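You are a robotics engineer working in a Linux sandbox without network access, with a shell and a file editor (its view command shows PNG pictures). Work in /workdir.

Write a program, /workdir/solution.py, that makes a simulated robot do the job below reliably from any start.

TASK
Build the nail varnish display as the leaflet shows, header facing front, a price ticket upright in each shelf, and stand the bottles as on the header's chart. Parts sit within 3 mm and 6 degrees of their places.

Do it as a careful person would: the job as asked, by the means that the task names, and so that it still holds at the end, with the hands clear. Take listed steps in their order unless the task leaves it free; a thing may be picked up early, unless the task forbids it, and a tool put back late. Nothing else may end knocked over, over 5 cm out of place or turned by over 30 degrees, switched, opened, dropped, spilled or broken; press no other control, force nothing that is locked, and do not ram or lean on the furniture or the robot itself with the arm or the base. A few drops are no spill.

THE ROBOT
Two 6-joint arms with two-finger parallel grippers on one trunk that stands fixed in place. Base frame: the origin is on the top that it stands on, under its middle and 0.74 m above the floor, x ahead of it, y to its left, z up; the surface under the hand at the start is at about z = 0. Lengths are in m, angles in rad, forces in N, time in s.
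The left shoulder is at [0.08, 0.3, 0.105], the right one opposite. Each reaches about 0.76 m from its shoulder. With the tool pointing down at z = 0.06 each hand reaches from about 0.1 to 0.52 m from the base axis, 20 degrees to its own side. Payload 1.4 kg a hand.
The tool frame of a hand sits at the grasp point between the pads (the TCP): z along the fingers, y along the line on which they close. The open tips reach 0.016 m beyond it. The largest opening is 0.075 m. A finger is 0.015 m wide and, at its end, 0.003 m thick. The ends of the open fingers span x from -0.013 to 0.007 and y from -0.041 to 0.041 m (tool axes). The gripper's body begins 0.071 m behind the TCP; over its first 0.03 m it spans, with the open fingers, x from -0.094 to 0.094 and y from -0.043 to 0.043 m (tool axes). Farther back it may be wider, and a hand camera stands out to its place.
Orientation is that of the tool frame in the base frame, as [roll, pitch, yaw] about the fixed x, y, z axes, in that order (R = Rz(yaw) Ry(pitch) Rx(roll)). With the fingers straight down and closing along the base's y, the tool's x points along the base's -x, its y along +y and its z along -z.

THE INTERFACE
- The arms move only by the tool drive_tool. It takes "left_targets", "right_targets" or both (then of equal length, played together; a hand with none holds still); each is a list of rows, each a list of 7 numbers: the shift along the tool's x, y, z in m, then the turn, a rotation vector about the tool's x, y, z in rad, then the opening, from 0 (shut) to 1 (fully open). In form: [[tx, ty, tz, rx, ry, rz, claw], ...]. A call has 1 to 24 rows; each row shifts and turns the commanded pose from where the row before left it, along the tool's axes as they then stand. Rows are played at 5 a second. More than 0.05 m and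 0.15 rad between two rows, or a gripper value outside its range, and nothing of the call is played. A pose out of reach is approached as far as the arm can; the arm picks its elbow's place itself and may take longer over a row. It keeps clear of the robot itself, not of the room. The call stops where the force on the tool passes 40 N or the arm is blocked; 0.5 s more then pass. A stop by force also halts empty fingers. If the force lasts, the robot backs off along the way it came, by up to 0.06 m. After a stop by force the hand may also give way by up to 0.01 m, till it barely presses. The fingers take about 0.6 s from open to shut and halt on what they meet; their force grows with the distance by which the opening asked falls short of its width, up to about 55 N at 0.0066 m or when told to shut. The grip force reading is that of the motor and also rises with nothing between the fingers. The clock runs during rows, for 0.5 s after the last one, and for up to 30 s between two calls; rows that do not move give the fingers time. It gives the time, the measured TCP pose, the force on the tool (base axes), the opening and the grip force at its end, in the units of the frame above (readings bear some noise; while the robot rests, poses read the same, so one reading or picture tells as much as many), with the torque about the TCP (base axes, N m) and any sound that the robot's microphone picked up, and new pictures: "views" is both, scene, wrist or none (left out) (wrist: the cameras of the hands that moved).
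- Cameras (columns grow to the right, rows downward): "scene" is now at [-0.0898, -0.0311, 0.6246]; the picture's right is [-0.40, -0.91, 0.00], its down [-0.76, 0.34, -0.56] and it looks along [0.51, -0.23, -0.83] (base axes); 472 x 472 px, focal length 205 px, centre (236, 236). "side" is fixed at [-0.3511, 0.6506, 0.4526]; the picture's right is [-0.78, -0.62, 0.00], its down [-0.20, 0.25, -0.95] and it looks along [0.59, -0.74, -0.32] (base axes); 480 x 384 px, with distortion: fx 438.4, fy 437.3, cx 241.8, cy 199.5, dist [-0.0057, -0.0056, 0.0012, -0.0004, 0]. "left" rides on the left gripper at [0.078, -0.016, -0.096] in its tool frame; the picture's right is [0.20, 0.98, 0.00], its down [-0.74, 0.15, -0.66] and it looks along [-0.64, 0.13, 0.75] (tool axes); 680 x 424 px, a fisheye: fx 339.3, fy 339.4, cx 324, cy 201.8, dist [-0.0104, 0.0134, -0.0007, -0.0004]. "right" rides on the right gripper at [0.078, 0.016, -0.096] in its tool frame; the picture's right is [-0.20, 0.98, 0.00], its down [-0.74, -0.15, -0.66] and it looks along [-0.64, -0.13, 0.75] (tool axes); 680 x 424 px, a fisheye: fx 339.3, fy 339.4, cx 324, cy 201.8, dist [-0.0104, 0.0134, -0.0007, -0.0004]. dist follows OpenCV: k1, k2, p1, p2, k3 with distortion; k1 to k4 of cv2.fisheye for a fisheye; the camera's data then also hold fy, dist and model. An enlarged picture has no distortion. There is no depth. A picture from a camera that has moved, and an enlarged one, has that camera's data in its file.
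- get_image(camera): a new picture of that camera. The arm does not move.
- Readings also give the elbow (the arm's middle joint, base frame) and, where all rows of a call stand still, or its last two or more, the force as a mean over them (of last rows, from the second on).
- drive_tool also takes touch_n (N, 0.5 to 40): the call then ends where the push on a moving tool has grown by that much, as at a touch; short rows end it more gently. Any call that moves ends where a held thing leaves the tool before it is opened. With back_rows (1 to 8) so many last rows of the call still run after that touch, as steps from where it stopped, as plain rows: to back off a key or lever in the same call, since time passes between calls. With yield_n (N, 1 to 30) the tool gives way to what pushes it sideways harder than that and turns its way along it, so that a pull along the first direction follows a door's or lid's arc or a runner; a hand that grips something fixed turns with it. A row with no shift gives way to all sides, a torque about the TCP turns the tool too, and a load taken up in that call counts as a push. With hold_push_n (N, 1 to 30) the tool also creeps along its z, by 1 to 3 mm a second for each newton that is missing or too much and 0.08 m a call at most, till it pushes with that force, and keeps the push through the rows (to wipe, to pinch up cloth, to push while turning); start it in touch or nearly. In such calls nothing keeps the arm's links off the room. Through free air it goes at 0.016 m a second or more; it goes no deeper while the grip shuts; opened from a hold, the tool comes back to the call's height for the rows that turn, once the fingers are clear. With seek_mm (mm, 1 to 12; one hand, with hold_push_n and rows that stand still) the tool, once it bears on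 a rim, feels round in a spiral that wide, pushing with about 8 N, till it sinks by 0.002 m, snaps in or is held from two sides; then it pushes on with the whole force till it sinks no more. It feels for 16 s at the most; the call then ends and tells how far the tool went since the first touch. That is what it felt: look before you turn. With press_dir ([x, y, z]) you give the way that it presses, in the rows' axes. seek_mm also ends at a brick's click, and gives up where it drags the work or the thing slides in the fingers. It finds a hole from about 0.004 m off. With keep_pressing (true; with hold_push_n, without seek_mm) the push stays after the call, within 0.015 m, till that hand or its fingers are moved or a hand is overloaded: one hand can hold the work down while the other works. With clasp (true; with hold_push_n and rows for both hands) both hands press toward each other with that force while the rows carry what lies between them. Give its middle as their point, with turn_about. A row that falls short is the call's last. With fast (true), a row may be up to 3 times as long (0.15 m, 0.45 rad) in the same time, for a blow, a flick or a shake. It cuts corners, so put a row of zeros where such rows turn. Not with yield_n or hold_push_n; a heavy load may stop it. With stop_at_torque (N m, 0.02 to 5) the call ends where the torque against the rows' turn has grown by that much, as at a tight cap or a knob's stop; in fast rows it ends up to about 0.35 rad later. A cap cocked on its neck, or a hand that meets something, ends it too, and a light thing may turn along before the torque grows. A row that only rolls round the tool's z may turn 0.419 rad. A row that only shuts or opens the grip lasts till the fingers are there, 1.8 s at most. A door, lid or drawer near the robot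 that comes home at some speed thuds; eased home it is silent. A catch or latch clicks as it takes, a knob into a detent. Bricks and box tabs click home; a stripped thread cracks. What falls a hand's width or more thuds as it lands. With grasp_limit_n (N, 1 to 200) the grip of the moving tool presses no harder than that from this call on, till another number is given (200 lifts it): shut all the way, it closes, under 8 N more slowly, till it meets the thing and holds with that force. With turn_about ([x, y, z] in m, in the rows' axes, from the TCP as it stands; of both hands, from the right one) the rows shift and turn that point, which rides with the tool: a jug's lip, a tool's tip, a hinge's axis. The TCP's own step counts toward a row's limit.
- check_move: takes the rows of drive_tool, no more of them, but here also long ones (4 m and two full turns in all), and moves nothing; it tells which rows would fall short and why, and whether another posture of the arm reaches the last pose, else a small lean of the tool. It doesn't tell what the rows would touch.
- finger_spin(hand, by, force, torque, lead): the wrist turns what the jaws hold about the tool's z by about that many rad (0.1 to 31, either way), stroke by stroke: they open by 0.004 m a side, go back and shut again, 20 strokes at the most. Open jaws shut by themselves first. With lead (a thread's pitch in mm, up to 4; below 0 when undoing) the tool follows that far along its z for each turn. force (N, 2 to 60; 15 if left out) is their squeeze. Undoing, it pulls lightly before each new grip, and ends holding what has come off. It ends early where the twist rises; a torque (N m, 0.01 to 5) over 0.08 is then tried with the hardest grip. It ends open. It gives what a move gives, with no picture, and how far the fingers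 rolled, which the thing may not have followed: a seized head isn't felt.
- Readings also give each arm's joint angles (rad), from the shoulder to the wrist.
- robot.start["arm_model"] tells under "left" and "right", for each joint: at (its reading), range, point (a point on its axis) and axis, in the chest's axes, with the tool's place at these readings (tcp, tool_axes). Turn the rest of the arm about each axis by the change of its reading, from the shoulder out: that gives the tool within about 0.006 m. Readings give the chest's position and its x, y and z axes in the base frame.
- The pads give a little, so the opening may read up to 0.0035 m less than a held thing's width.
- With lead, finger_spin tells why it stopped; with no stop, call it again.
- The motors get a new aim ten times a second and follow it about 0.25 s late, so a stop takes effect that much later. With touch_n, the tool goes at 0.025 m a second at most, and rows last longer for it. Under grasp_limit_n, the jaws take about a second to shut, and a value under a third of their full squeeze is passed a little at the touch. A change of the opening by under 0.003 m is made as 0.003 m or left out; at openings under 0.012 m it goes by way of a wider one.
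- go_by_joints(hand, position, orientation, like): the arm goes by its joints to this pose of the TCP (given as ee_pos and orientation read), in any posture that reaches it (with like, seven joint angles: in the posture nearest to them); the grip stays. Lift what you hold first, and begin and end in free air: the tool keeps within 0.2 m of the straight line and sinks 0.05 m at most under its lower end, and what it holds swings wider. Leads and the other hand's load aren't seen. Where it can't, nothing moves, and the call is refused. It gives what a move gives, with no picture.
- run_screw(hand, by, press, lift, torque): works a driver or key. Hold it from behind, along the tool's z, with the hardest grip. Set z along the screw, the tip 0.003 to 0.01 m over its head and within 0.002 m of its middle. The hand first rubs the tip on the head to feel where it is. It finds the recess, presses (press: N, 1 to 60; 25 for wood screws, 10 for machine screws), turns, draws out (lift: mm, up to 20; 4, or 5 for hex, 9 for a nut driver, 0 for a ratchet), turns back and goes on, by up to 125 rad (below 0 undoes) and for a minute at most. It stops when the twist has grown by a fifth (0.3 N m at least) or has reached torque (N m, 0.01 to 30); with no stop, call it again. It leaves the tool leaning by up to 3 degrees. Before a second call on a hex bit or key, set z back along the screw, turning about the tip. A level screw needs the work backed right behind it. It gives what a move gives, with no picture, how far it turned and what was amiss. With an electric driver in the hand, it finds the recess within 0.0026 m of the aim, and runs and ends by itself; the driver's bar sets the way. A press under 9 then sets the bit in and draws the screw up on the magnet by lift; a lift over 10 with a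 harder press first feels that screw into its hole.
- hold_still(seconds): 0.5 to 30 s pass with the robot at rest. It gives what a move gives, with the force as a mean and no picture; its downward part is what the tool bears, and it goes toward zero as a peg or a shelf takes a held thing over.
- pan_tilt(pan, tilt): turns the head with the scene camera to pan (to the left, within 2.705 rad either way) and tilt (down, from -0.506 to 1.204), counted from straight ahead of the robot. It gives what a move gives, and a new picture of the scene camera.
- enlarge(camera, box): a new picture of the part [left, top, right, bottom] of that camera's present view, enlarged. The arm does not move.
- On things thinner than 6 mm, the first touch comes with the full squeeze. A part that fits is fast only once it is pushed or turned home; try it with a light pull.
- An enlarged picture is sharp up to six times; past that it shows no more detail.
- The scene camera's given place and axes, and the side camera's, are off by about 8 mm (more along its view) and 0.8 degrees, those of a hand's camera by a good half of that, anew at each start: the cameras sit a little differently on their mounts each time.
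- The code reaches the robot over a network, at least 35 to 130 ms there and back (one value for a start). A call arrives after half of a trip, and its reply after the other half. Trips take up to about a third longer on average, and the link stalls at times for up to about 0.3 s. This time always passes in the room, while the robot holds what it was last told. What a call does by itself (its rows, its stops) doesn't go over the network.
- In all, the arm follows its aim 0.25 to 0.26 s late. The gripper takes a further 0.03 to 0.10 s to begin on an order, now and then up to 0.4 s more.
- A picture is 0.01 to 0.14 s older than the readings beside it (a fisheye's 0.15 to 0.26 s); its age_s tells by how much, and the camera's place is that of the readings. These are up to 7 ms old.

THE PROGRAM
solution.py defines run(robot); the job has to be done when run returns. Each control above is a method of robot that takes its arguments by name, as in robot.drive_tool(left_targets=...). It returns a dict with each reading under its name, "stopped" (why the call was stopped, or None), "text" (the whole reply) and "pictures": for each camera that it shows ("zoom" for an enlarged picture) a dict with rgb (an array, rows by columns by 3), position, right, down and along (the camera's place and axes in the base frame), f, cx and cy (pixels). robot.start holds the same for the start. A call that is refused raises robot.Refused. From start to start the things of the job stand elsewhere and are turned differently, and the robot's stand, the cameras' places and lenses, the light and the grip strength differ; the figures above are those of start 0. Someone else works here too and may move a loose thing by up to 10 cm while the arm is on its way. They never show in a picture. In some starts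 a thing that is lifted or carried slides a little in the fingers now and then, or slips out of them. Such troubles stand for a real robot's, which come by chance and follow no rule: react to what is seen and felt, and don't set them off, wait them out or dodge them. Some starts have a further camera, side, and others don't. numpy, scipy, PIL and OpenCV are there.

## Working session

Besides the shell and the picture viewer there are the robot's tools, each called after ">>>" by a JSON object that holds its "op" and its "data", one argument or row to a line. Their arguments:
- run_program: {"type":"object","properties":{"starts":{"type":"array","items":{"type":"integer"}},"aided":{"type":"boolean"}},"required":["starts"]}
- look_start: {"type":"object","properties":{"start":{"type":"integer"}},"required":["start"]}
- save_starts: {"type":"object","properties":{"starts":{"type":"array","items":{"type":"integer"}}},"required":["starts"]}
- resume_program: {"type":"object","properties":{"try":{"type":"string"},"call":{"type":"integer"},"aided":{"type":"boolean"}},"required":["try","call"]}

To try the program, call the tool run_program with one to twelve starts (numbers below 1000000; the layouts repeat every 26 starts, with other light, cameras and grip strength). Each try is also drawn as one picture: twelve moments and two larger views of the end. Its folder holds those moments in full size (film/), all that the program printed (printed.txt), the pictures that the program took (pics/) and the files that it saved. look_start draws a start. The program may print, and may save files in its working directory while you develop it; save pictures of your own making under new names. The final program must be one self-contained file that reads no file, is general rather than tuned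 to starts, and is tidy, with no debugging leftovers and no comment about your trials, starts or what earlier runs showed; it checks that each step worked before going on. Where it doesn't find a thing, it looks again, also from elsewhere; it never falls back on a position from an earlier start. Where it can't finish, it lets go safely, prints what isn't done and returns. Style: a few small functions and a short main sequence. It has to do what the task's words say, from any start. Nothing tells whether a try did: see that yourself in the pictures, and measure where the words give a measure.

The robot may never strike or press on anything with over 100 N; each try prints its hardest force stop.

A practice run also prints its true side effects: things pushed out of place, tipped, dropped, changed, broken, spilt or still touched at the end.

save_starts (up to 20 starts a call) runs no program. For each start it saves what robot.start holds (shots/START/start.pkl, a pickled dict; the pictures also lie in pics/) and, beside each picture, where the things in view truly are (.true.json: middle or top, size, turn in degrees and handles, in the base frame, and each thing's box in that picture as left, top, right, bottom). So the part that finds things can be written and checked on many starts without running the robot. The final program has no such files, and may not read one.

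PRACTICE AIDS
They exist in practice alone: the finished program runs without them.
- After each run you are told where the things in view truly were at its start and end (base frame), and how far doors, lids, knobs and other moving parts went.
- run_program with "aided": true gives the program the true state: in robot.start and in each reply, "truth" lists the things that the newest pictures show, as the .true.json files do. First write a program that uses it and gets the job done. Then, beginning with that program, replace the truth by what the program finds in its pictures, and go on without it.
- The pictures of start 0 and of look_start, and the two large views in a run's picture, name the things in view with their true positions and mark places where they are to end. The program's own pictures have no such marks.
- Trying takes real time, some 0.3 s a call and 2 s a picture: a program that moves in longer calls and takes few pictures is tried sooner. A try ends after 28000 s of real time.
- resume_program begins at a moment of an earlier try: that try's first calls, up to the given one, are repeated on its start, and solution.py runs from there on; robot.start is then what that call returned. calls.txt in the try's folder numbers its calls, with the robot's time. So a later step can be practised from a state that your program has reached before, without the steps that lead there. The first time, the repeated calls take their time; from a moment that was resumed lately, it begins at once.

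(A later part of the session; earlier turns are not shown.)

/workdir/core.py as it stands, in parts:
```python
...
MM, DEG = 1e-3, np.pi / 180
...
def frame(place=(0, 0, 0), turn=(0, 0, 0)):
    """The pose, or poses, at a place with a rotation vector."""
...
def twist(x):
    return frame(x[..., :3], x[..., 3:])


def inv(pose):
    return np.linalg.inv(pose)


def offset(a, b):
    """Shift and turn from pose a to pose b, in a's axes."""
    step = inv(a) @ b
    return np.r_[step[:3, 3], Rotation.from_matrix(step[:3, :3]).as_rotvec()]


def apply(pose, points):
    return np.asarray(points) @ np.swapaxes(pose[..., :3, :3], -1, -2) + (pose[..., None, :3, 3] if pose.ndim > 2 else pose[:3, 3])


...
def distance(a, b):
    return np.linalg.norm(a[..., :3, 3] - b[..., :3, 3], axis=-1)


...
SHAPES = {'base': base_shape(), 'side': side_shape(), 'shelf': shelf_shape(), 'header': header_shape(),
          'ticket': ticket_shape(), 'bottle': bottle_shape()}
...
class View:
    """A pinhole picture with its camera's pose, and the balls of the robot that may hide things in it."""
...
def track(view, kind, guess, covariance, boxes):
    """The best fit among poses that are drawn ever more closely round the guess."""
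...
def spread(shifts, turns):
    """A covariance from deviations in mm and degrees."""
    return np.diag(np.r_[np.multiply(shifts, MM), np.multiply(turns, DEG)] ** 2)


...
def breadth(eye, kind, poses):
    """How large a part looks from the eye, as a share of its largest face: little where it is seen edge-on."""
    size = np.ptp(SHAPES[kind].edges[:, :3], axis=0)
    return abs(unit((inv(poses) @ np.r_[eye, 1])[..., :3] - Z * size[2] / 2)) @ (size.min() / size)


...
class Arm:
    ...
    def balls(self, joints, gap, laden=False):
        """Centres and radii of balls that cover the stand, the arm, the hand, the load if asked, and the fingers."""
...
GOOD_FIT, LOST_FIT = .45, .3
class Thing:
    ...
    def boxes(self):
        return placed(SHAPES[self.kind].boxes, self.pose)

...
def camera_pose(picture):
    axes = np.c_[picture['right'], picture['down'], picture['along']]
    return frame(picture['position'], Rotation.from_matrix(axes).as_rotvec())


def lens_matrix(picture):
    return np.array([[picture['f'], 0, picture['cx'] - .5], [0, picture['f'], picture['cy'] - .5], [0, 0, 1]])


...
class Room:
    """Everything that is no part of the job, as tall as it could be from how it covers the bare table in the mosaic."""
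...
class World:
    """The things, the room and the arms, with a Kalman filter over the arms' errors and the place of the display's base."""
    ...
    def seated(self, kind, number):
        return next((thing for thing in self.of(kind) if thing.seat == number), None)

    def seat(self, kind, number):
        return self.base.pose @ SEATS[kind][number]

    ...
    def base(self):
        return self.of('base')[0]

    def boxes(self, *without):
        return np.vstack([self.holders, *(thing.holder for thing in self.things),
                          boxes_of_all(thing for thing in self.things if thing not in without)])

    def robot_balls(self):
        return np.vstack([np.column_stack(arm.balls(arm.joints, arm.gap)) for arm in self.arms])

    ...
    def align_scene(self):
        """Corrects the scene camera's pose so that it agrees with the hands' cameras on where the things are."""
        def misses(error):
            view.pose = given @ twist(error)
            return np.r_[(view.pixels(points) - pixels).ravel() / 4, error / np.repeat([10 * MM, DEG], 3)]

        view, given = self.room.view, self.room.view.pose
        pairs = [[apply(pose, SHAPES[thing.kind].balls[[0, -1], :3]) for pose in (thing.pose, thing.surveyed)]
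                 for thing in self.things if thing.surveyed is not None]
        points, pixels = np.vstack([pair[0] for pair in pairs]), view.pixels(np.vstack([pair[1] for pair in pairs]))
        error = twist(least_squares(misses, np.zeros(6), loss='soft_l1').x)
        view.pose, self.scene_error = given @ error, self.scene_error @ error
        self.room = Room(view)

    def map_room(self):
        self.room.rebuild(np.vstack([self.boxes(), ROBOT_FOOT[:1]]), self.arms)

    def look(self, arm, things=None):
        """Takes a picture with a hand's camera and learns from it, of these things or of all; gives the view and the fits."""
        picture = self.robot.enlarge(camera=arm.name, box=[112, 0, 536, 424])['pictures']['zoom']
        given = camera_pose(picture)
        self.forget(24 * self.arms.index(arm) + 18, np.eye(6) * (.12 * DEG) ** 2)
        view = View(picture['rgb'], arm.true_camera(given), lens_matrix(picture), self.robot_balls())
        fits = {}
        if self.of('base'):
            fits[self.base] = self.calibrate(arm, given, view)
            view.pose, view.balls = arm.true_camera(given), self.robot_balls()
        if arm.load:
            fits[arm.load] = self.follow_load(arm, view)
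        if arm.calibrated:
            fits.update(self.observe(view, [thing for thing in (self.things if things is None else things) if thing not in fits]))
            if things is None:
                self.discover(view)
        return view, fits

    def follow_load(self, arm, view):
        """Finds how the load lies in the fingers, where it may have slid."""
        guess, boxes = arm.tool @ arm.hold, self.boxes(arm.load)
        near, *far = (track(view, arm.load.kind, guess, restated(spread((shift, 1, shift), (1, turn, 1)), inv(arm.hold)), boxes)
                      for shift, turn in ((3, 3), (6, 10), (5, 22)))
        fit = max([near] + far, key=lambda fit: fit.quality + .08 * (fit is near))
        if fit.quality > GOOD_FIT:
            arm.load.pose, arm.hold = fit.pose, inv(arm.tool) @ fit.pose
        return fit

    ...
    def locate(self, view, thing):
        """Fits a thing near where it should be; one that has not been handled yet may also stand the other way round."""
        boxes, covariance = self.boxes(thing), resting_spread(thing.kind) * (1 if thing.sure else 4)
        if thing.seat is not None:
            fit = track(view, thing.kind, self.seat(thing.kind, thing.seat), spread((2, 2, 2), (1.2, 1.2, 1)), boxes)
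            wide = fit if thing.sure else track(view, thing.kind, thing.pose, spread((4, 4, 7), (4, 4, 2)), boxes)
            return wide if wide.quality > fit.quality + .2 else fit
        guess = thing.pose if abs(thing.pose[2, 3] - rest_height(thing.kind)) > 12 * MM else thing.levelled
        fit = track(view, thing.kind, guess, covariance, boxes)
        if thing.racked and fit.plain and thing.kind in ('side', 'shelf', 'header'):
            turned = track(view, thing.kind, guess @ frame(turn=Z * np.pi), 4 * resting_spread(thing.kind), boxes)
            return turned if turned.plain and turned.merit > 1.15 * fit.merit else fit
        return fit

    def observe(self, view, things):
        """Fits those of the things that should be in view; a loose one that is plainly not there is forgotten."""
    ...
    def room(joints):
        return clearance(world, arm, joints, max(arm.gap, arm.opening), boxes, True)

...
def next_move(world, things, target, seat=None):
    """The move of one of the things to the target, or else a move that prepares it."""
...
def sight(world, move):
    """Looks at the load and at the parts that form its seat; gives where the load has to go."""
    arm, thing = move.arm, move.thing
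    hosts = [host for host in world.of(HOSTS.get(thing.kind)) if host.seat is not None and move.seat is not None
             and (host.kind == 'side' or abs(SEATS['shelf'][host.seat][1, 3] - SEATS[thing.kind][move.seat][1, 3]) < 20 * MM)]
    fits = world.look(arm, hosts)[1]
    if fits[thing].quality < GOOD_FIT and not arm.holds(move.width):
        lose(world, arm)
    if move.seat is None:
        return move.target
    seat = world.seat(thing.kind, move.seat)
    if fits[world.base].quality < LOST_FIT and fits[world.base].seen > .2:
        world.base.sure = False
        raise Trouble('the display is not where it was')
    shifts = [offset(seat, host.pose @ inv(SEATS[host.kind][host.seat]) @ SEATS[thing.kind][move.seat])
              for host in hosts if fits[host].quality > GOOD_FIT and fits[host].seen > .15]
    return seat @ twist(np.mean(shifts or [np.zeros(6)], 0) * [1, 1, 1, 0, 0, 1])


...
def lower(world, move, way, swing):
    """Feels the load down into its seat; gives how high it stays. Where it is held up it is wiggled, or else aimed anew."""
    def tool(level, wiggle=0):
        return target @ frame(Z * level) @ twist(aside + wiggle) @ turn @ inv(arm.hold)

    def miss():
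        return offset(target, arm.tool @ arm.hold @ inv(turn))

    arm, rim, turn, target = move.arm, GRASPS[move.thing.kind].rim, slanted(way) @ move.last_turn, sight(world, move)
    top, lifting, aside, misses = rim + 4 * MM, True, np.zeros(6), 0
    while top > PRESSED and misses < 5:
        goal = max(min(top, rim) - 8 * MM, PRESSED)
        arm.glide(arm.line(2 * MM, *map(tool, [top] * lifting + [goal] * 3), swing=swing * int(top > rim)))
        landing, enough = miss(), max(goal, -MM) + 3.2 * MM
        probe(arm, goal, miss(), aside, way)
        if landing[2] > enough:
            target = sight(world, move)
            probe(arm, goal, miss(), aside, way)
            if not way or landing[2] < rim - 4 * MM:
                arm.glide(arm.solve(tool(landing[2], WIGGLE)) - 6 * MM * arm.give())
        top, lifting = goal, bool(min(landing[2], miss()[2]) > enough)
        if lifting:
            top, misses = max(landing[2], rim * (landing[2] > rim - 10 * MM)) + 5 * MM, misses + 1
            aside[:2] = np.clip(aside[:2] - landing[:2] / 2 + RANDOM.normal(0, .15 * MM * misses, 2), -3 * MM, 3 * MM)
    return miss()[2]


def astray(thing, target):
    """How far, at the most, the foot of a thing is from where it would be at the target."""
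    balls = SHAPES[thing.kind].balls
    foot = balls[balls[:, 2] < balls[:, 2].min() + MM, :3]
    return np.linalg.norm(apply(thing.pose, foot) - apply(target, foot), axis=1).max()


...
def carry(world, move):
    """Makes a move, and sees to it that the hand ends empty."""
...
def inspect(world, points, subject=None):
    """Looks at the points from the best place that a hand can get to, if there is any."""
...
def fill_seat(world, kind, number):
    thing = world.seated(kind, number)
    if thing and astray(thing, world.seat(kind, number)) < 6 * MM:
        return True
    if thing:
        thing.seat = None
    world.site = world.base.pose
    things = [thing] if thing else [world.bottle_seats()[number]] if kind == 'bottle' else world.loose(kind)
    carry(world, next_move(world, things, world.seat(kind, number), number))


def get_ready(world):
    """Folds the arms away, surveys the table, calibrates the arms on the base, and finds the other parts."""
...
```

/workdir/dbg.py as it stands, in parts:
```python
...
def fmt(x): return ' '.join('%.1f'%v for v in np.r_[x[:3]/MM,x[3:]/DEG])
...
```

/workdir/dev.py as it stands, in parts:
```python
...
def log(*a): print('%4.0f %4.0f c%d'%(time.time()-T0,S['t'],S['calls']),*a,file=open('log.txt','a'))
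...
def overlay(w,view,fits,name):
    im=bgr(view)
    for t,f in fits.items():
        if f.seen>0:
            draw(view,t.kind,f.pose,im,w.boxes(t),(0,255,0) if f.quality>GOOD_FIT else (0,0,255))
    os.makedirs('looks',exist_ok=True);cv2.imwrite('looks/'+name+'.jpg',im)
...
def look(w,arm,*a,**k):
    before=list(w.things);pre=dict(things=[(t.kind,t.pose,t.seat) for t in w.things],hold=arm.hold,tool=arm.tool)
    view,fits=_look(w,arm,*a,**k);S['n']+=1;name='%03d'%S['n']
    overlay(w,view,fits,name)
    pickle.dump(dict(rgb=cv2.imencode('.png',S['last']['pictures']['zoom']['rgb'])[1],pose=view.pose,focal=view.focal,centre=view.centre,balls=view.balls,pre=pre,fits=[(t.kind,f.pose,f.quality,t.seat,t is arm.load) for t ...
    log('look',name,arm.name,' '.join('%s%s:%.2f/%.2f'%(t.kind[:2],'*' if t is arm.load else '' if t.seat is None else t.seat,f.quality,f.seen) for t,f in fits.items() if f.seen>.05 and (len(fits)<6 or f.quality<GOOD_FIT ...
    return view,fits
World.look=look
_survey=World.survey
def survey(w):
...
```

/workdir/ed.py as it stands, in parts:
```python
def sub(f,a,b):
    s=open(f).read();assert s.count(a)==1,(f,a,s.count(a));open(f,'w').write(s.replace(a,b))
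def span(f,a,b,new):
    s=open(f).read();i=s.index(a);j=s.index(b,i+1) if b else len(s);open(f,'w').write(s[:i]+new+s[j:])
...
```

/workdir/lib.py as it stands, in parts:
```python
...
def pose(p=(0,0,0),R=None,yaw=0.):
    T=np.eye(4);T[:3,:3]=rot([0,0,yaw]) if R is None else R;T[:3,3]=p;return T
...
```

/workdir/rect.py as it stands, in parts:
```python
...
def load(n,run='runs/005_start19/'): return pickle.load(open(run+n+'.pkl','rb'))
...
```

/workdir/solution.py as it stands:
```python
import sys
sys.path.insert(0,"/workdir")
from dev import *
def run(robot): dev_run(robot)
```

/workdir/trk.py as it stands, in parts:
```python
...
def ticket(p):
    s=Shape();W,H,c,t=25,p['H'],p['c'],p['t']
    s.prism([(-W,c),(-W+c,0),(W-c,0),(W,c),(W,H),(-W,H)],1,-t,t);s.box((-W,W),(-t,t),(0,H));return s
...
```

View /workdir/runs/042_start218/film.png

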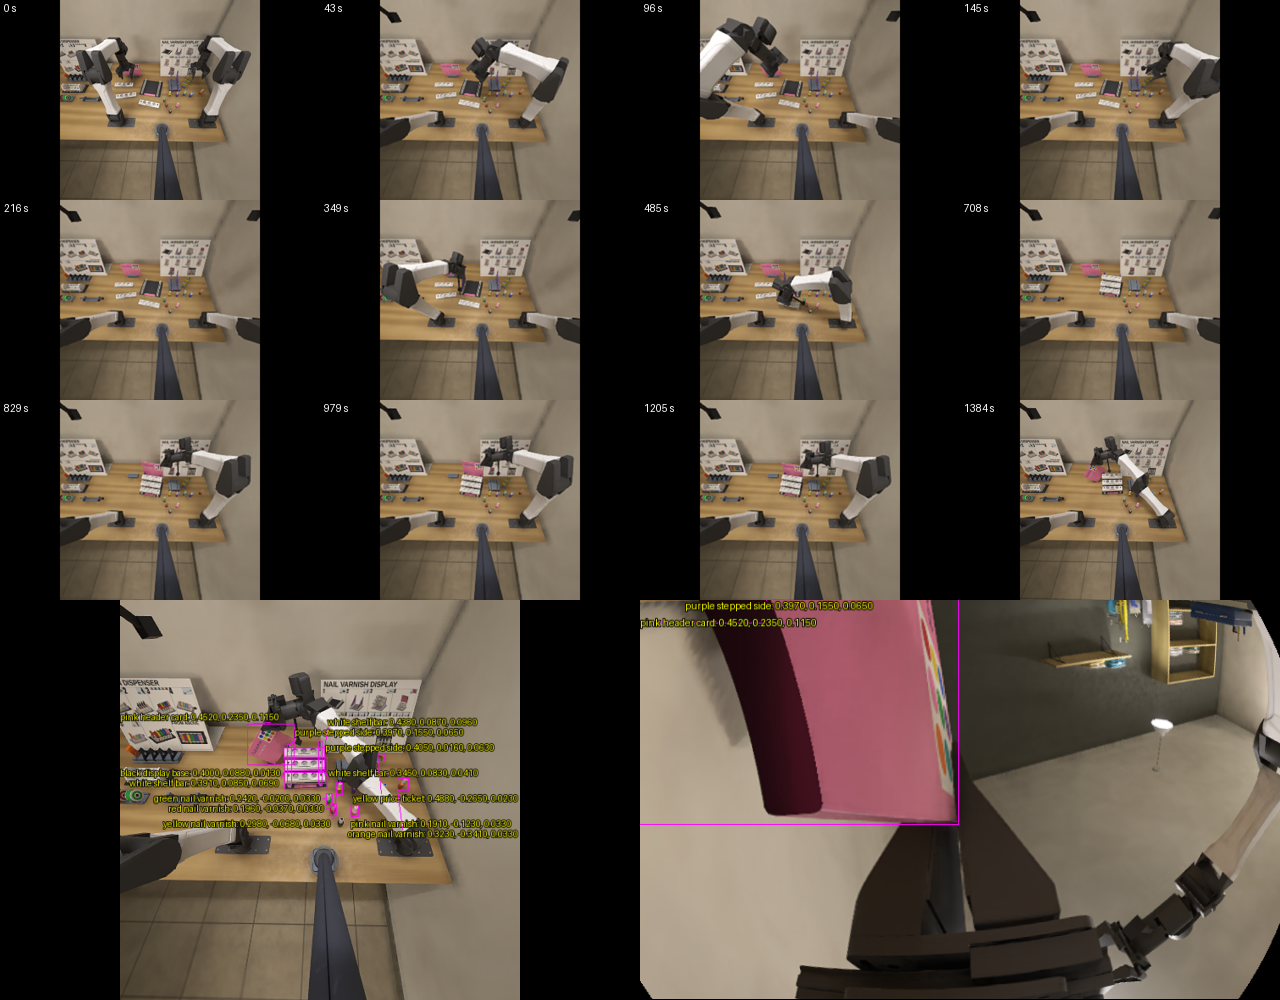

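```bash
cd /workdir && ls runs/042_start215/film && python3 -c "
import cv2,glob,numpy as np
fs=sorted(glob.glob('runs/042_start215/film/*'))
ims=[cv2.imread(f) for f in fs]
print(ims[0].shape)
c=[cv2.resize(im[130:290,170:330],None,fx=3,fy=3,interpolation=cv2.INTER_CUBIC) for im in ims[6:12]]
cv2.imwrite('pics/a.png',np.vstack([np.hstack(c[:3]),np.hstack(c[3:])]))
"; cat src/1_geometry.py | sed -n 1,160p
```

```text
00_0s.png
01_60s.png
02_117s.png
03_205s.png
04_334s.png
05_517s.png
06_800s.png
07_989s.png
08_1221s.png
09_1505s.png
10_1857s.png
11_2235s.png
(400, 640, 3)
"""Builds the nail varnish display: sides, shelves, header, tickets, then the bottles.

Parts are found by fitting their known outlines to enlarged pictures. The display's base
also serves as the target on which arms and cameras are calibrated. Poses are 4x4 matrices
in the robot's base frame; the parts' drawings are in mm.
"""
import copy
import re
from contextlib import suppress

import cv2
import numpy as np
from scipy import ndimage
from scipy.linalg import block_diag
from scipy.optimize import least_squares, linear_sum_assignment
from scipy.spatial.transform import Rotation

MM, DEG = 1e-3, np.pi / 180
X, Y, Z = np.eye(3)
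NO_BOXES = np.zeros((0, 15))
RANDOM = np.random.default_rng(0)


class Trouble(Exception):
    """A step did not work out; it may be tried again."""


# ---------------------------------------------------------------- geometry

def unit(v):
    return v / (np.linalg.norm(v, axis=-1, keepdims=True) + 1e-12)


def frame(place=(0, 0, 0), turn=(0, 0, 0)):
    """The pose, or poses, at a place with a rotation vector."""
    place, turn = np.broadcast_arrays(np.asarray(place, float), np.asarray(turn, float))
    pose = np.zeros(place.shape[:-1] + (4, 4))
    pose[..., :3, :3] = Rotation.from_rotvec(turn.reshape(-1, 3).copy()).as_matrix().reshape(place.shape + (3,))
    pose[..., :3, 3], pose[..., 3, 3] = place, 1
    return pose


def twist(x):
    return frame(x[..., :3], x[..., 3:])


def inv(pose):
    return np.linalg.inv(pose)


def offset(a, b):
    """Shift and turn from pose a to pose b, in a's axes."""
    step = inv(a) @ b
    return np.r_[step[:3, 3], Rotation.from_matrix(step[:3, :3]).as_rotvec()]


def apply(pose, points):
    return np.asarray(points) @ np.swapaxes(pose[..., :3, :3], -1, -2) + (pose[..., None, :3, 3] if pose.ndim > 2 else pose[:3, 3])


def restated(covariance, pose):
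    """A covariance of small shifts and turns, carried from a pose's own axes to those that the pose is given in."""
    axes = pose[:3, :3]
    carry = np.block([[axes, np.cross(pose[:3, 3], axes.T).T], [0 * axes, axes]])
    return carry @ covariance @ carry.T


def yaw_of(pose):
    return np.arctan2(pose[1, 0], pose[0, 0])


def distance(a, b):
    return np.linalg.norm(a[..., :3, 3] - b[..., :3, 3], axis=-1)


def raised(pose, height):
    return frame(Z * height) @ pose


def nudged(poses, change):
    """Poses shifted and turned about their own places, along the axes that they are given in."""
    poses = poses.copy()
    poses[..., :3, :3], poses[..., :3, 3] = twist(change)[:3, :3] @ poses[..., :3, :3], poses[..., :3, 3] + change[:3]
    return poses


def backed(tool, way):
    return tool @ frame(-Z * way)


def grid(*axes):
    """All combinations of the given values, one to a row."""
    return np.stack(np.meshgrid(*axes, indexing='ij'), -1).reshape(-1, len(axes)).astype(float)


def span(reach, step):
    return np.arange(-int(reach / step), int(reach / step) + 1) * step


def pointing(places, heading, tilt, lean=0):
    """Tool poses: fingers down, tipped by tilt toward the heading and by lean sideways."""
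    heading, tilt, lean = (np.asarray(a, float)[..., None] for a in (heading, tilt, lean))
    return frame(places, Z * heading) @ frame(turn=X * lean) @ frame(turn=Y * (np.pi - tilt))


def boxes_of(spans):
    """Boxes (rows of centre, half size and axes) from x0, x1, y0, y1, z0, z1 in mm."""
    spans = np.reshape(spans, (-1, 3, 2)) * MM
    return np.c_[spans.mean(2), abs(spans[..., 1] - spans[..., 0]) / 2, np.tile(np.eye(3).ravel(), (len(spans), 1))]


def placed(boxes, pose):
    return np.c_[apply(pose, boxes[:, :3]), boxes[:, 3:6], (pose[:3, :3] @ boxes[:, 6:].reshape(-1, 3, 3)).reshape(-1, 9)]


def in_box_axes(points, boxes):
    """Points (..., 3) as seen from each box: (..., boxes, 3)."""
    axes = boxes[:, 6:].reshape(-1, 3, 3)
    local = points @ np.hstack(axes) - np.einsum('ki,kij->kj', boxes[:, :3], axes).ravel()
    return local.reshape(points.shape[:-1] + (len(boxes), 3))


def in_batches(function, points):
    """Applies a function to many points, some thousands at a time."""
    flat = points.reshape(-1, 3)
    return np.concatenate([function(some) for some in np.array_split(flat, len(flat) // 3000 + 1)]).reshape(points.shape[:-1])


def box_distance(points, boxes):
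    """Distance from each point to the nearest box."""
    def measure(some):
        outside = np.maximum(abs(in_box_axes(some, boxes)) - boxes[:, 3:6], 0)
        return np.sqrt(np.einsum('...i,...i', outside, outside).min(-1))

    return in_batches(measure, points) if len(boxes) else np.ones(points.shape[:-1])


def behind_boxes(eye, points, boxes, grow):
    def hidden(some):
        start, half = in_box_axes(eye, boxes), boxes[:, 3:6] + grow
        ray = in_box_axes(some, boxes) - start + 1e-12
        a, b = (-half - start) / ray, (half - start) / ray
        enter, leave = np.minimum(a, b).max(-1), np.maximum(a, b).min(-1)
        return ((enter < leave) & (enter < 1) & (leave > 0)).any(1)

    return in_batches(hidden, points) if len(boxes) else np.zeros(points.shape[:-1], bool)


def behind_balls(eye, points, balls, grow):
    """Balls are rows of centre and radius; those round the eye itself hide nothing."""
    def hidden(some):
        ray, centre = some - eye, balls[:, :3] - eye
        along, length = ray @ centre.T, (ray ** 2).sum(1)[:, None]
        share = np.clip(along / length, 0, 1)
        return ((centre ** 2).sum(1) - 2 * share * along + share ** 2 * length < (balls[:, 3] + grow) ** 2).any(1)

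    balls = balls[np.linalg.norm(balls[:, :3] - eye, axis=1) > balls[:, 3] + 10 * MM]
    return in_batches(hidden, points)
```

View /workdir/pics/a.png

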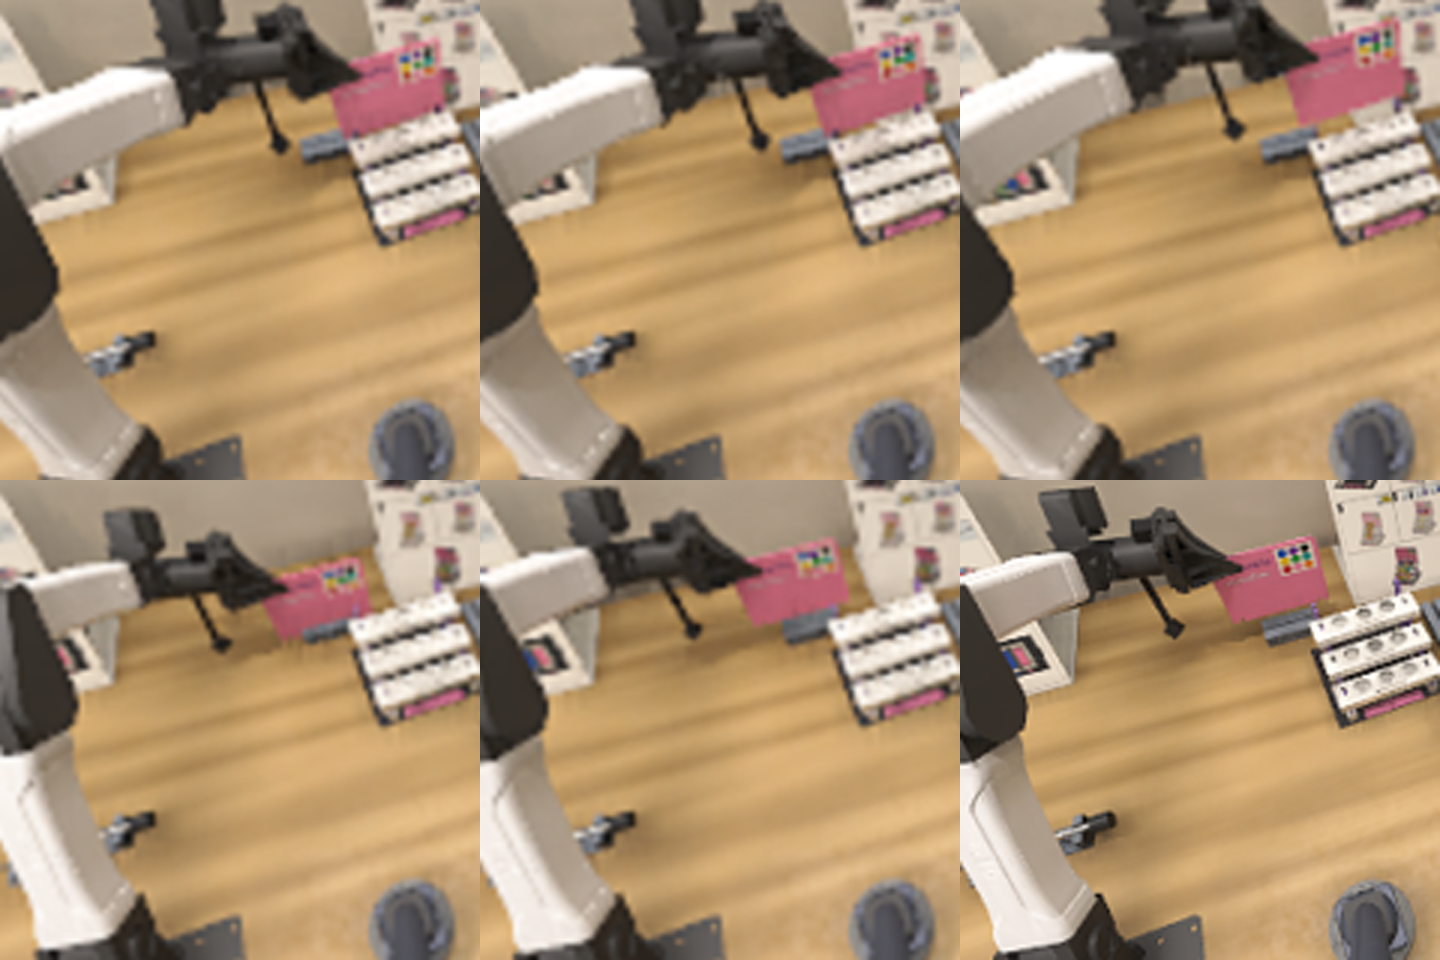

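```bash
cd /workdir && cp -r src /tmp/src_ctx10 && cat ed.py build.py dbg.py | head -120; python3 -c "
import cv2,glob
for f in sorted(glob.glob('runs/042_start215/pics/*'))[:8]: print(f)
f=sorted(glob.glob('runs/042_start215/pics/*zoom*.png'))[0];print(cv2.imread(f).shape)
"; cat runs/042_start215/pics/002*.json | head -40
```

```text
def sub(f,a,b):
    s=open(f).read();assert s.count(a)==1,(f,a,s.count(a));open(f,'w').write(s.replace(a,b))
def span(f,a,b,new):
    s=open(f).read();i=s.index(a);j=s.index(b,i+1) if b else len(s);open(f,'w').write(s[:i]+new+s[j:])
import glob
G,PA,V,A,W,P,K,J=sorted(glob.glob('/workdir/src/*.py'))
import glob,sys
src=''.join(open(f).read() for f in sorted(glob.glob('/workdir/src/*.py'))).rstrip()+'\n'
open('/workdir/core.py','w').write(src)
if len(sys.argv)>1: open('/workdir/solution.py','w').write(''.join(l for l in src.splitlines(True) if 'probe(' not in l))
import pickle,time,glob,sys,os
from core import *
import core
np.set_printoptions(precision=3,suppress=True,linewidth=200)
def draw(view,kind,pose,im,boxes=NO_BOXES,col=(0,255,0),scale=1):
    pose=facing(view,kind,pose)
    P,_,_=seen_edges(view,SHAPES[kind],pose,boxes)
    for u in view.pixels(apply(pose,P)): cv2.circle(im,tuple(((u+.5)*scale*16-8).astype(int).tolist()),10,col,-1,cv2.LINE_AA,4)
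def bgr(view): return np.clip(view.image,0,255).astype(np.uint8)[...,::-1].copy()
def stack(ims,cols):
    h=max(i.shape[0] for i in ims);w=max(i.shape[1] for i in ims);W=np.zeros((h*((len(ims)+cols-1)//cols),w*cols,3),np.uint8)
    for k,i in enumerate(ims): W[k//cols*h:k//cols*h+i.shape[0],k%cols*w:k%cols*w+i.shape[1]]=i
    return W
def fmt(x): return ' '.join('%.1f'%v for v in np.r_[x[:3]/MM,x[3:]/DEG])
def pp(T): return '(%.0f %.0f %.0f y%.0f)'%(*T[:3,3]/MM,yaw_of(T)/DEG)
def kind_of(name): return [k for k,n in (('base','base'),('side','side'),('shelf','shelf'),('header','header'),('ticket','ticket'),('bottle','varnish')) if n in name][0]
def true_pose(t): return frame([*t['centre'][:2],t['foot_top_z'][0]],Z*t['yaw']*DEG)
def save_world(w,name,calls=0):
    import copy
    r=w.robot;w.robot=None;w.cart=1
    for a in w.arms: a.robot=None
    room=w.room;w.room=copy.copy(room);w.room.fields={};w.room.view=copy.copy(room.view);w.room.view.maps={};w.room.view.image=np.clip(room.view.image,0,255).astype(np.uint8)
    pickle.dump(w,open(name,'wb'));w.robot=r;w.room=room
    for a in w.arms: a.robot=r
def load_world(name,robot=None):
    w=pickle.load(open(name,'rb'));w.robot=robot;w.room.view.image=w.room.view.image.astype(np.float32)
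    for a in w.arms:
        a.__dict__.setdefault('adrift',False)
        if not getattr(w,'cart',0): a.bias=np.zeros(6)
    for k,a in enumerate(w.arms): a.robot=robot;a.errors=w.errors[24*k:24*k+24]
    w.room=Room(w.room.view);w.map_room();return w
runs/042_start215/pics/000_left.json
runs/042_start215/pics/000_left.png
runs/042_start215/pics/000_right.json
runs/042_start215/pics/000_right.png
runs/042_start215/pics/000_scene.json
runs/042_start215/pics/000_scene.png
runs/042_start215/pics/000_side.json
runs/042_start215/pics/000_side.png
(472, 472, 3)cat: 'runs/042_start215/pics/002*.json': No such file or directory
```

```bash
cd /workdir && ls runs/042_start215/pics/ | sed -n 9,20p; f=$(ls runs/042_start215/pics/*zoom*.json | head -1); cat $f; cat runs/042_start215/pics/000_scene.json; python3 -c "
import cv2,glob
print([cv2.imread(f).shape for f in sorted(glob.glob('runs/042_start215/pics/*zoom*.png'))[8:20]])"; grep -n "scene_error" src/*.py *.py | grep -v core
```

```text
014_scene.json
014_scene.png
015_zoom.json
015_zoom.png
016_zoom.json
016_zoom.png
017_zoom.json
017_zoom.png
018_zoom.json
018_zoom.png
019_zoom.json
019_zoom.png
{"position": [-0.0872, -0.0267, 0.6253], "right": [-0.3446, -0.9387, 0.0], "down": [-0.774, 0.2841, -0.5659], "along": [0.5313, -0.195, -0.8245], "f": 707.5, "cx": 944.0, "cy": 472.0, "age_s": 0.037}{"position": [-0.0872, -0.0267, 0.6253], "right": [-0.3446, -0.9387, 0.0], "down": [-0.774, 0.2841, -0.5659], "along": [0.5313, -0.195, -0.8245], "f": 176.9, "cx": 236.0, "cy": 236.0, "age_s": 0.029}[(472, 472, 3), (680, 680, 3), (680, 680, 3), (680, 680, 3), (680, 680, 3), (680, 680, 3), (680, 680, 3), (680, 680, 3), (680, 680, 3), (680, 680, 3), (680, 680, 3), (680, 680, 3)]
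src/5_world.py:152:        self.errors, self.covariance, self.scene_error, self.setbacks = np.zeros(54), np.zeros((54, 54)), np.eye(4), 0
src/5_world.py:209:        view.pose = view.pose @ self.scene_error
src/5_world.py:242:        view.pose, self.scene_error = given @ error, self.scene_error @ error
bench.py:23:    old=pickle.load(open(f,'rb'));v=old.room.view;v.image=v.image.astype(np.float32);v.pose=v.pose@inv(old.scene_error)
dev.py:70:hook('take_stock',lambda r,w: (compare(w,S['truth0']),log('scene error',fmt(offset(np.eye(4),w.scene_error)))))
```

```bash
cd /workdir && cat > /tmp/e.py <<'EOF'
from ed import *
sub(W,"        view.pose = view.pose @ self.scene_error\n","        view.pose = self.scene_error @ view.pose\n")
sub(W,"""        error = twist(least_squares(misses, np.zeros(6), loss='soft_l1').x)
        view.pose, self.scene_error = given @ error, self.scene_error @ error
""","""        view.pose = given @ twist(least_squares(misses, np.zeros(6), loss='soft_l1').x)
        self.scene_error = view.pose @ inv(given) @ self.scene_error
""")
sub(W,"""    def follow_load(self, arm, view):
        \"\"\"Finds how the load lies in the fingers, where it may have slid.\"\"\"
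""","""    def scene_view(self, picture):
        return View(picture['rgb'], self.scene_error @ camera_pose(picture), lens_matrix(picture), self.robot_balls())

    def glance(self, arm, things):
        \"\"\"Looks with the scene camera at the load and at these parts of the display, whose base sets the view right; gives the fits.\"\"\"
        view = self.scene_view(self.robot.get_image(camera='scene')['pictures']['scene'])
        shown = [arm.load] + [self.base] * int(distance(arm.load.pose, self.base.pose) < .2)
        pixels = view.pixels(np.vstack([apply(thing.pose, SHAPES[thing.kind].balls[:, :3]) for thing in shown]))
        half = min(np.ptp(pixels, axis=0).max() / 2 + 8, 100)
        middle = np.clip((pixels.max(0) + pixels.min(0)) / 2, half, view.size - half)
        box = np.r_[middle - half, middle + half].astype(int).tolist()
        view = self.scene_view(self.robot.enlarge(camera='scene', box=box)['pictures']['zoom'])
        fits = {self.base: track(view, 'base', self.base.pose, spread((4, 4, 3), (.3, .3, .5)), self.boxes(self.base))}
        if fits[self.base].quality > GOOD_FIT and fits[self.base].seen > .15:
            view.pose = self.base.pose @ inv(fits[self.base].pose) @ view.pose
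        if breadth(view.eye, arm.load.kind, arm.load.pose) > .3:
            fits.update({arm.load: self.follow_load(arm, view)}, **{})
            fits.update(self.observe(view, things))
        return view, fits

    def follow_load(self, arm, view):
        \"\"\"Finds how the load lies in the fingers, where it may have slid.\"\"\"
""")
sub(W,"fits.update({arm.load: self.follow_load(arm, view)}, **{})","fits[arm.load] = self.follow_load(arm, view)")
sub(W,"wide = fit if thing.sure else track(view, thing.kind, thing.pose, spread((4, 4, 7), (4, 4, 2)), boxes)",
 "doubtful = not thing.sure or fit.plain and fit.quality < .7\n            wide = track(view, thing.kind, thing.pose, spread((4, 4, 7), (4, 7, 2)), boxes) if doubtful else fit")
sub(K,"""    fits = world.look(arm, hosts)[1]
""","""    fits = world.look(arm, hosts)[1]
    if thing.kind == 'header':  # the hand's camera sees it edge-on
        fits.update({part: fit for part, fit in world.glance(arm, hosts)[1].items() if fit.quality * fit.seen > fits[part].quality * fits[part].seen})
""")
sub(K,"""        return target @ frame(Z * level) @ twist(aside + wiggle) @ turn @ inv(arm.hold)
""","""        snug = X * way * 4 * MM * (top < rim)  # once its corner is in, a ticket is drawn against that end of the slot
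        return target @ frame(Z * level + snug) @ twist(aside + wiggle) @ turn @ inv(arm.hold)
""")
sub(K,"*map(tool, [top] * lifting + [goal] * 3)","*map(tool, [top if lifting else top + 3 * MM] * bool(lifting or way) + [goal] * 3)")
sub(J,"""    carry(world, next_move(world, things, world.seat(kind, number), number))
""","""    carry(world, next_move(world, things, world.seat(kind, number), number))
    if kind == 'ticket' and (ticket := world.seated(kind, number)):  # only its face shows whether it is level
        inspect(world, apply(ticket.pose, SHAPES[kind].balls[:, :3]), ticket)
""")
sub(J,"astray(thing, world.seat(kind, number)) < 6 * MM","astray(thing, world.seat(kind, number)) < 5 * MM")
# dev
sub('dev.py',"_survey=World.survey","""_glance=World.glance
def glance(w,arm,things):
    pre=arm.hold;pre_things=[(t.kind,t.pose,t.seat) for t in w.things];pose0=[None];_sv=World.scene_view
    view,fits=_glance(w,arm,things);S['n']+=1;name='%03dg'%S['n']
    given=w.scene_error@camera_pose(S['last']['pictures']['zoom'])
    f2=dict(fits);f2[w.base]=copy.copy(fits[w.base]);f2[w.base].pose=view.pose@inv(given)@fits[w.base].pose
    overlay(w,view,f2,name)
    pickle.dump(dict(rgb=cv2.imencode('.png',S['last']['pictures']['zoom']['rgb'])[1],pose=view.pose,focal=view.focal,centre=view.centre,balls=view.balls,pre=dict(things=pre_things,hold=pre,tool=arm.tool),fits=[(t.kind,f.pose,f.quality,t.seat,t is arm.load) for t,f in f2.items()],boxes=[w.boxes(t) for t in fits],truth=S['truth'],tool=arm.tool),open('looks/'+name+'.pkl','wb'))
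    log('glance',name,' '.join('%s%s:%.2f/%.2f'%(t.kind[:2],'*' if t is arm.load else '' if t.seat is None else t.seat,f.quality,f.seen) for t,f in fits.items()),'base',fmt(offset(w.base.pose,fits[w.base].pose)),'| load',fmt(offset(pre,arm.hold)),'|',' '.join('%.1f'%(apply(inv(w.seat('side',t.seat))@f.pose,[0,.07,.1])[0]/MM) for t,f in fits.items() if t.kind=='side'))
    return view,fits
World.glance=glance
_survey=World.survey""")
sub('dbg.py',"w.robot=None;w.cart=1","w.robot=None;w.cart=2")
sub('dbg.py',"    w.room=Room(w.room.view);w.map_room();return w","""    if getattr(w,'cart',0)<2:
        P=w.room.view.pose;w.scene_error=P@inv(P@inv(w.scene_error));w.cart=2
    w.room=Room(w.room.view);w.map_room();return w""")
EOF
python3 /tmp/e.py && python3 build.py && python3 -c "import dev" && ls runs/042_start21[15789]/w*.pkl runs/042_start220/w*.pkl | tr '\n' ' '; grep -n "MOVE ticket\|MOVE header\|CHECKPOINT" runs/042_start219/log.txt runs/042_start220/log.txt | cut -c1-150 | head -40
```

```text
runs/042_start211/w1025.pkl runs/042_start211/w1067.pkl runs/042_start211/w1120.pkl runs/042_start211/w243.pkl runs/042_start211/w283.pkl runs/042_start211/w331.pkl runs/042_start211/w377.pkl runs/042_start211/w419.pkl runs/042_start211/w463.pkl runs/042_start211/w545.pkl runs/042_start211/w593.pkl runs/042_start211/w650.pkl runs/042_start211/w711.pkl runs/042_start211/w761.pkl runs/042_start211/w801.pkl runs/042_start211/w845.pkl runs/042_start211/w887.pkl runs/042_start211/w925.pkl runs/042_start211/w93.pkl runs/042_start211/w978.pkl runs/042_start215/w1369.pkl runs/042_start215/w137.pkl runs/042_start215/w182.pkl runs/042_start215/w226.pkl runs/042_start215/w266.pkl runs/042_start215/w361.pkl runs/042_start215/w97.pkl runs/042_start217/w1053.pkl runs/042_start217/w1097.pkl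 runs/042_start217/w1139.pkl runs/042_start217/w1190.pkl runs/042_start217/w1234.pkl runs/042_start217/w134.pkl runs/042_start217/w178.pkl runs/042_start217/w220.pkl runs/042_start217/w264.pkl runs/042_start217/w308.pkl runs/042_start217/w576.pkl runs/042_start217/w627.pkl runs/042_start217/w687.pkl runs/042_start217/w745.pkl runs/042_start217/w787.pkl runs/042_start217/w827.pkl runs/042_start217/w871.pkl runs/042_start217/w92.pkl runs/042_start217/w920.pkl runs/042_start218/w171.pkl runs/042_start218/w225.pkl runs/042_start218/w269.pkl runs/042_start218/w313.pkl runs/042_start218/w385.pkl runs/042_start218/w429.pkl runs/042_start218/w828.pkl runs/042_start219/w1013.pkl runs/042_start219/w130.pkl runs/042_start219/w186.pkl runs/042_start219/w242.pkl runs/042_start219/w282.pkl runs/042_start219/w324.pkl runs/042_start219/w372.pkl runs/042_start219/w447.pkl runs/042_start219/w498.pkl runs/042_start219/w553.pkl runs/042_start219/w604.pkl runs/042_start219/w655.pkl runs/042_start219/w697.pkl runs/042_start219/w741.pkl runs/042_start219/w790.pkl runs/042_start219/w832.pkl runs/042_start219/w883.pkl runs/042_start219/w927.pkl runs/042_start219/w971.pkl runs/042_start220/w1024.pkl runs/042_start220/w1076.pkl runs/042_start220/w116.pkl runs/042_start220/w164.pkl runs/042_start220/w208.pkl runs/042_start220/w295.pkl runs/042_start220/w341.pkl runs/042_start220/w387.pkl runs/042_start220/w445.pkl runs/042_start220/w487.pkl runs/042_start220/w607.pkl runs/042_start220/w649.pkl runs/042_start220/w693.pkl runs/042_start220/w748.pkl runs/042_start220/w804.pkl runs/042_start220/w842.pkl runs/042_start220/w882.pkl runs/042_start220/w929.pkl runs/042_start220/w969.pkl runs/042_start219/log.txt:33: 434  278 c130 CHECKPOINT
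runs/042_start219/log.txt:35: 458  278 c130 CHECKPOINT
runs/042_start219/log.txt:54: 556  378 c186 CHECKPOINT
runs/042_start219/log.txt:73: 644  467 c242 CHECKPOINT
runs/042_start219/log.txt:86: 700  529 c282 CHECKPOINT
runs/042_start219/log.txt:99: 756  598 c324 CHECKPOINT
runs/042_start219/log.txt:112: 824  675 c372 CHECKPOINT
runs/042_start219/log.txt:113: 824  675 c372 MOVE header 0 left 2.2 (573 16 5 y-60) -> (482 -220 90 y-88) pad(-45 0 115) w3 tilt 80
runs/042_start219/log.txt:137:1004  798 c447 CHECKPOINT
runs/042_start219/log.txt:138:1005  798 c447 MOVE ticket 0 right 2.4 (415 -562 6 y104) -> (433 -222 92 y-88) pad(0 0 26) w2 tilt 0
runs/042_start219/log.txt:152:1090  875 c498 CHECKPOINT
runs/042_start219/log.txt:153:1090  875 c498 MOVE ticket 1 right 1.4 (463 -550 6 y104) -> (387 -222 64 y-88) pad(0 0 26) w2 tilt 15
runs/042_start219/log.txt:168:1170  961 c553 CHECKPOINT
runs/042_start219/log.txt:169:1171  961 c553 MOVE ticket 2 right 1.6 (512 -537 6 y105) -> (342 -224 36 y-88) pad(0 0 26) w2 tilt 15
runs/042_start219/log.txt:184:1251 1043 c604 CHECKPOINT
runs/042_start219/log.txt:200:1329 1121 c655 CHECKPOINT
runs/042_start219/log.txt:213:1386 1184 c697 CHECKPOINT
runs/042_start219/log.txt:226:1441 1252 c741 CHECKPOINT
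runs/042_start219/log.txt:242:1514 1324 c790 CHECKPOINT
runs/042_start219/log.txt:255:1573 1387 c832 CHECKPOINT
runs/042_start219/log.txt:271:1655 1461 c883 CHECKPOINT
runs/042_start219/log.txt:284:1718 1527 c927 CHECKPOINT
runs/042_start219/log.txt:297:1778 1597 c971 CHECKPOINT
runs/042_start219/log.txt:310:1842 1661 c1013 CHECKPOINT
runs/042_start220/log.txt:29: 247  195 c116 CHECKPOINT
runs/042_start220/log.txt:32: 285  195 c116 CHECKPOINT
runs/042_start220/log.txt:47: 367  285 c164 CHECKPOINT
runs/042_start220/log.txt:61: 439  352 c208 CHECKPOINT
runs/042_start220/log.txt:89: 583  487 c295 CHECKPOINT
runs/042_start220/log.txt:102: 645  553 c341 CHECKPOINT
runs/042_start220/log.txt:117: 708  622 c387 CHECKPOINT
runs/042_start220/log.txt:118: 708  622 c387 MOVE header 0 left 0.6 (591 254 5 y-52) -> (411 170 90 y-13) pad(0 0 115) w3 tilt 50
runs/042_start220/log.txt:138: 825  712 c445 CHECKPOINT
runs/042_start220/log.txt:139: 826  712 c445 MOVE ticket 0 right 4.4 (445 -252 5 y-62) -> (400 122 92 y-13) pad(0 0 26) w2 tilt -30
runs/042_start220/log.txt:151: 893  770 c487 CHECKPOINT
runs/042_start220/log.txt:152: 894  770 c487 MOVE ticket 1 right 1.7 (490 -229 6 y118) -> (390 77 64 y-13) pad(0 0 26) w2 tilt -30
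runs/042_start220/log.txt:207:1176  960 c607 CHECKPOINT
runs/042_start220/log.txt:208:1177  960 c607 MOVE ticket 2 right 1.5 (402 -275 7 y-62) -> (379 32 36 y-13) pad(0 0 26) w2 tilt 30
runs/042_start220/log.txt:220:1238 1022 c649 CHECKPOINT
runs/042_start220/log.txt:233:1299 1084 c693 CHECKPOINT
```

```bash
cd /workdir && cat > /tmp/e.py <<'EOF'
from ed import *
span(K,"    if thing.kind == 'header':  # the hand","    if fits[thing].quality < GOOD_FIT and not","""    if thing.kind == 'header':  # the hand's camera sees it edge-on
        from_afar = world.glance(arm, hosts)[1]
        fits = from_afar if thing in from_afar and from_afar[thing].quality > GOOD_FIT else fits
""")
EOF
python3 /tmp/e.py && python3 build.py && printf 'runs/042_start215/w361.pkl 1\nruns/042_start218/w429.pkl 1\nruns/042_start217/w308.pkl 1\nruns/042_start219/w372.pkl 4\nruns/042_start220/w387.pkl 4\n' > resume.txt; cat solution.py; python3 - <<'EOF'
from dbg import *
for l in open('resume.txt'):
    w=pickle.load(open(l.split()[0],'rb'));print(l.strip(),[a.reading[:3,3] for a in w.arms])
EOF
```

```text
import sys
sys.path.insert(0,"/workdir")
from dev import *
def run(robot): dev_run(robot)
runs/042_start215/w361.pkl 1 [array([0.308, 0.299, 0.652]), array([ 0.415, -0.143,  0.135])]
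runs/042_start218/w429.pkl 1 [array([0.417, 0.096, 0.139]), array([ 0.297, -0.291,  0.67 ])]
runs/042_start217/w308.pkl 1 [array([0.307, 0.296, 0.653]), array([ 0.379, -0.215,  0.142])]
runs/042_start219/w372.pkl 4 [array([0.317, 0.3  , 0.632]), array([ 0.441, -0.221,  0.142])]
runs/042_start220/w387.pkl 4 [array([0.394, 0.15 , 0.14 ]), array([ 0.326, -0.295,  0.634])]
```

>>> {"op": "resume_program", "data": {
  "try": "042_start218",
  "call": 429,
  "aided": true
}}

```text
start 218: the program ran to its end; ended at 880 s after 123 calls; force stops 0; side effects: none; picture: runs/043_start218/film.png
truly, at the start (base frame, m): black display base middle [0.379, 0.096, 0.013], turned -99.0 degrees; purple stepped side middle [0.409, -0.086, 0.062], turned -87.0 degrees; purple stepped side middle [0.411, -0.142, 0.062], turned -87.0 degrees; white shelf bar middle [0.211, 0.105, 0.008], turned -102.0 degrees; white shelf bar middle [0.288, 0.311, 0.008], turned -81.0 degrees; white shelf bar middle [0.409, 0.358, 0.008], turned -89.0 degrees; pink header card middle [0.536, 0.292, 0.074], turned -90.0 degrees; yellow price ticket middle [0.405, -0.21, 0.023], turned -123.0 degrees; yellow price ticket middle [0.446, -0.237, 0.023], turned -123.0 degrees; yellow price ticket middle [0.488, -0.265, 0.023], turned -123.0 degrees; red nail varnish middle [0.196, -0.037, 0.033], turned -97.0 degrees; pink nail varnish middle [0.191, -0.123, 0.033], turned -92.0 degrees; orange nail varnish middle [0.323, -0.341, 0.033], turned -126.0 degrees; yellow nail varnish middle [0.298, -0.068, 0.033], turned -85.0 degrees; green nail varnish middle [0.242, -0.02, 0.033], turned -92.0 degrees; teal nail varnish middle [0.307, -0.197, 0.033], turned 64.0 degrees
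truly, at the end (base frame, m): black display base middle [0.379, 0.096, 0.013], turned -99.0 degrees; purple stepped side middle [0.39, 0.165, 0.063], turned -99.0 degrees; purple stepped side middle [0.368, 0.027, 0.063], turned -99.0 degrees; white shelf bar middle [0.324, 0.105, 0.039], turned -99.0 degrees; white shelf bar middle [0.415, 0.091, 0.095], turned -99.0 degrees; white shelf bar middle [0.37, 0.098, 0.067], turned -99.0 degrees; pink header card middle [0.448, 0.085, 0.159], turned -99.0 degrees; yellow price ticket middle [0.405, -0.21, 0.023], turned -123.0 degrees; yellow price ticket middle [0.446, -0.237, 0.023], turned -123.0 degrees; yellow price ticket middle [0.488, -0.265, 0.023], turned -123.0 degrees; red nail varnish middle [0.196, -0.037, 0.033], turned -97.0 degrees; pink nail varnish middle [0.191, -0.123, 0.033], turned -92.0 degrees; orange nail varnish middle [0.323, -0.341, 0.033], turned -126.0 degrees; yellow nail varnish middle [0.298, -0.068, 0.033], turned -85.0 degrees; green nail varnish middle [0.242, -0.02, 0.033], turned -92.0 degrees; teal nail varnish middle [0.307, -0.197, 0.033], turned 64.0 degrees
```

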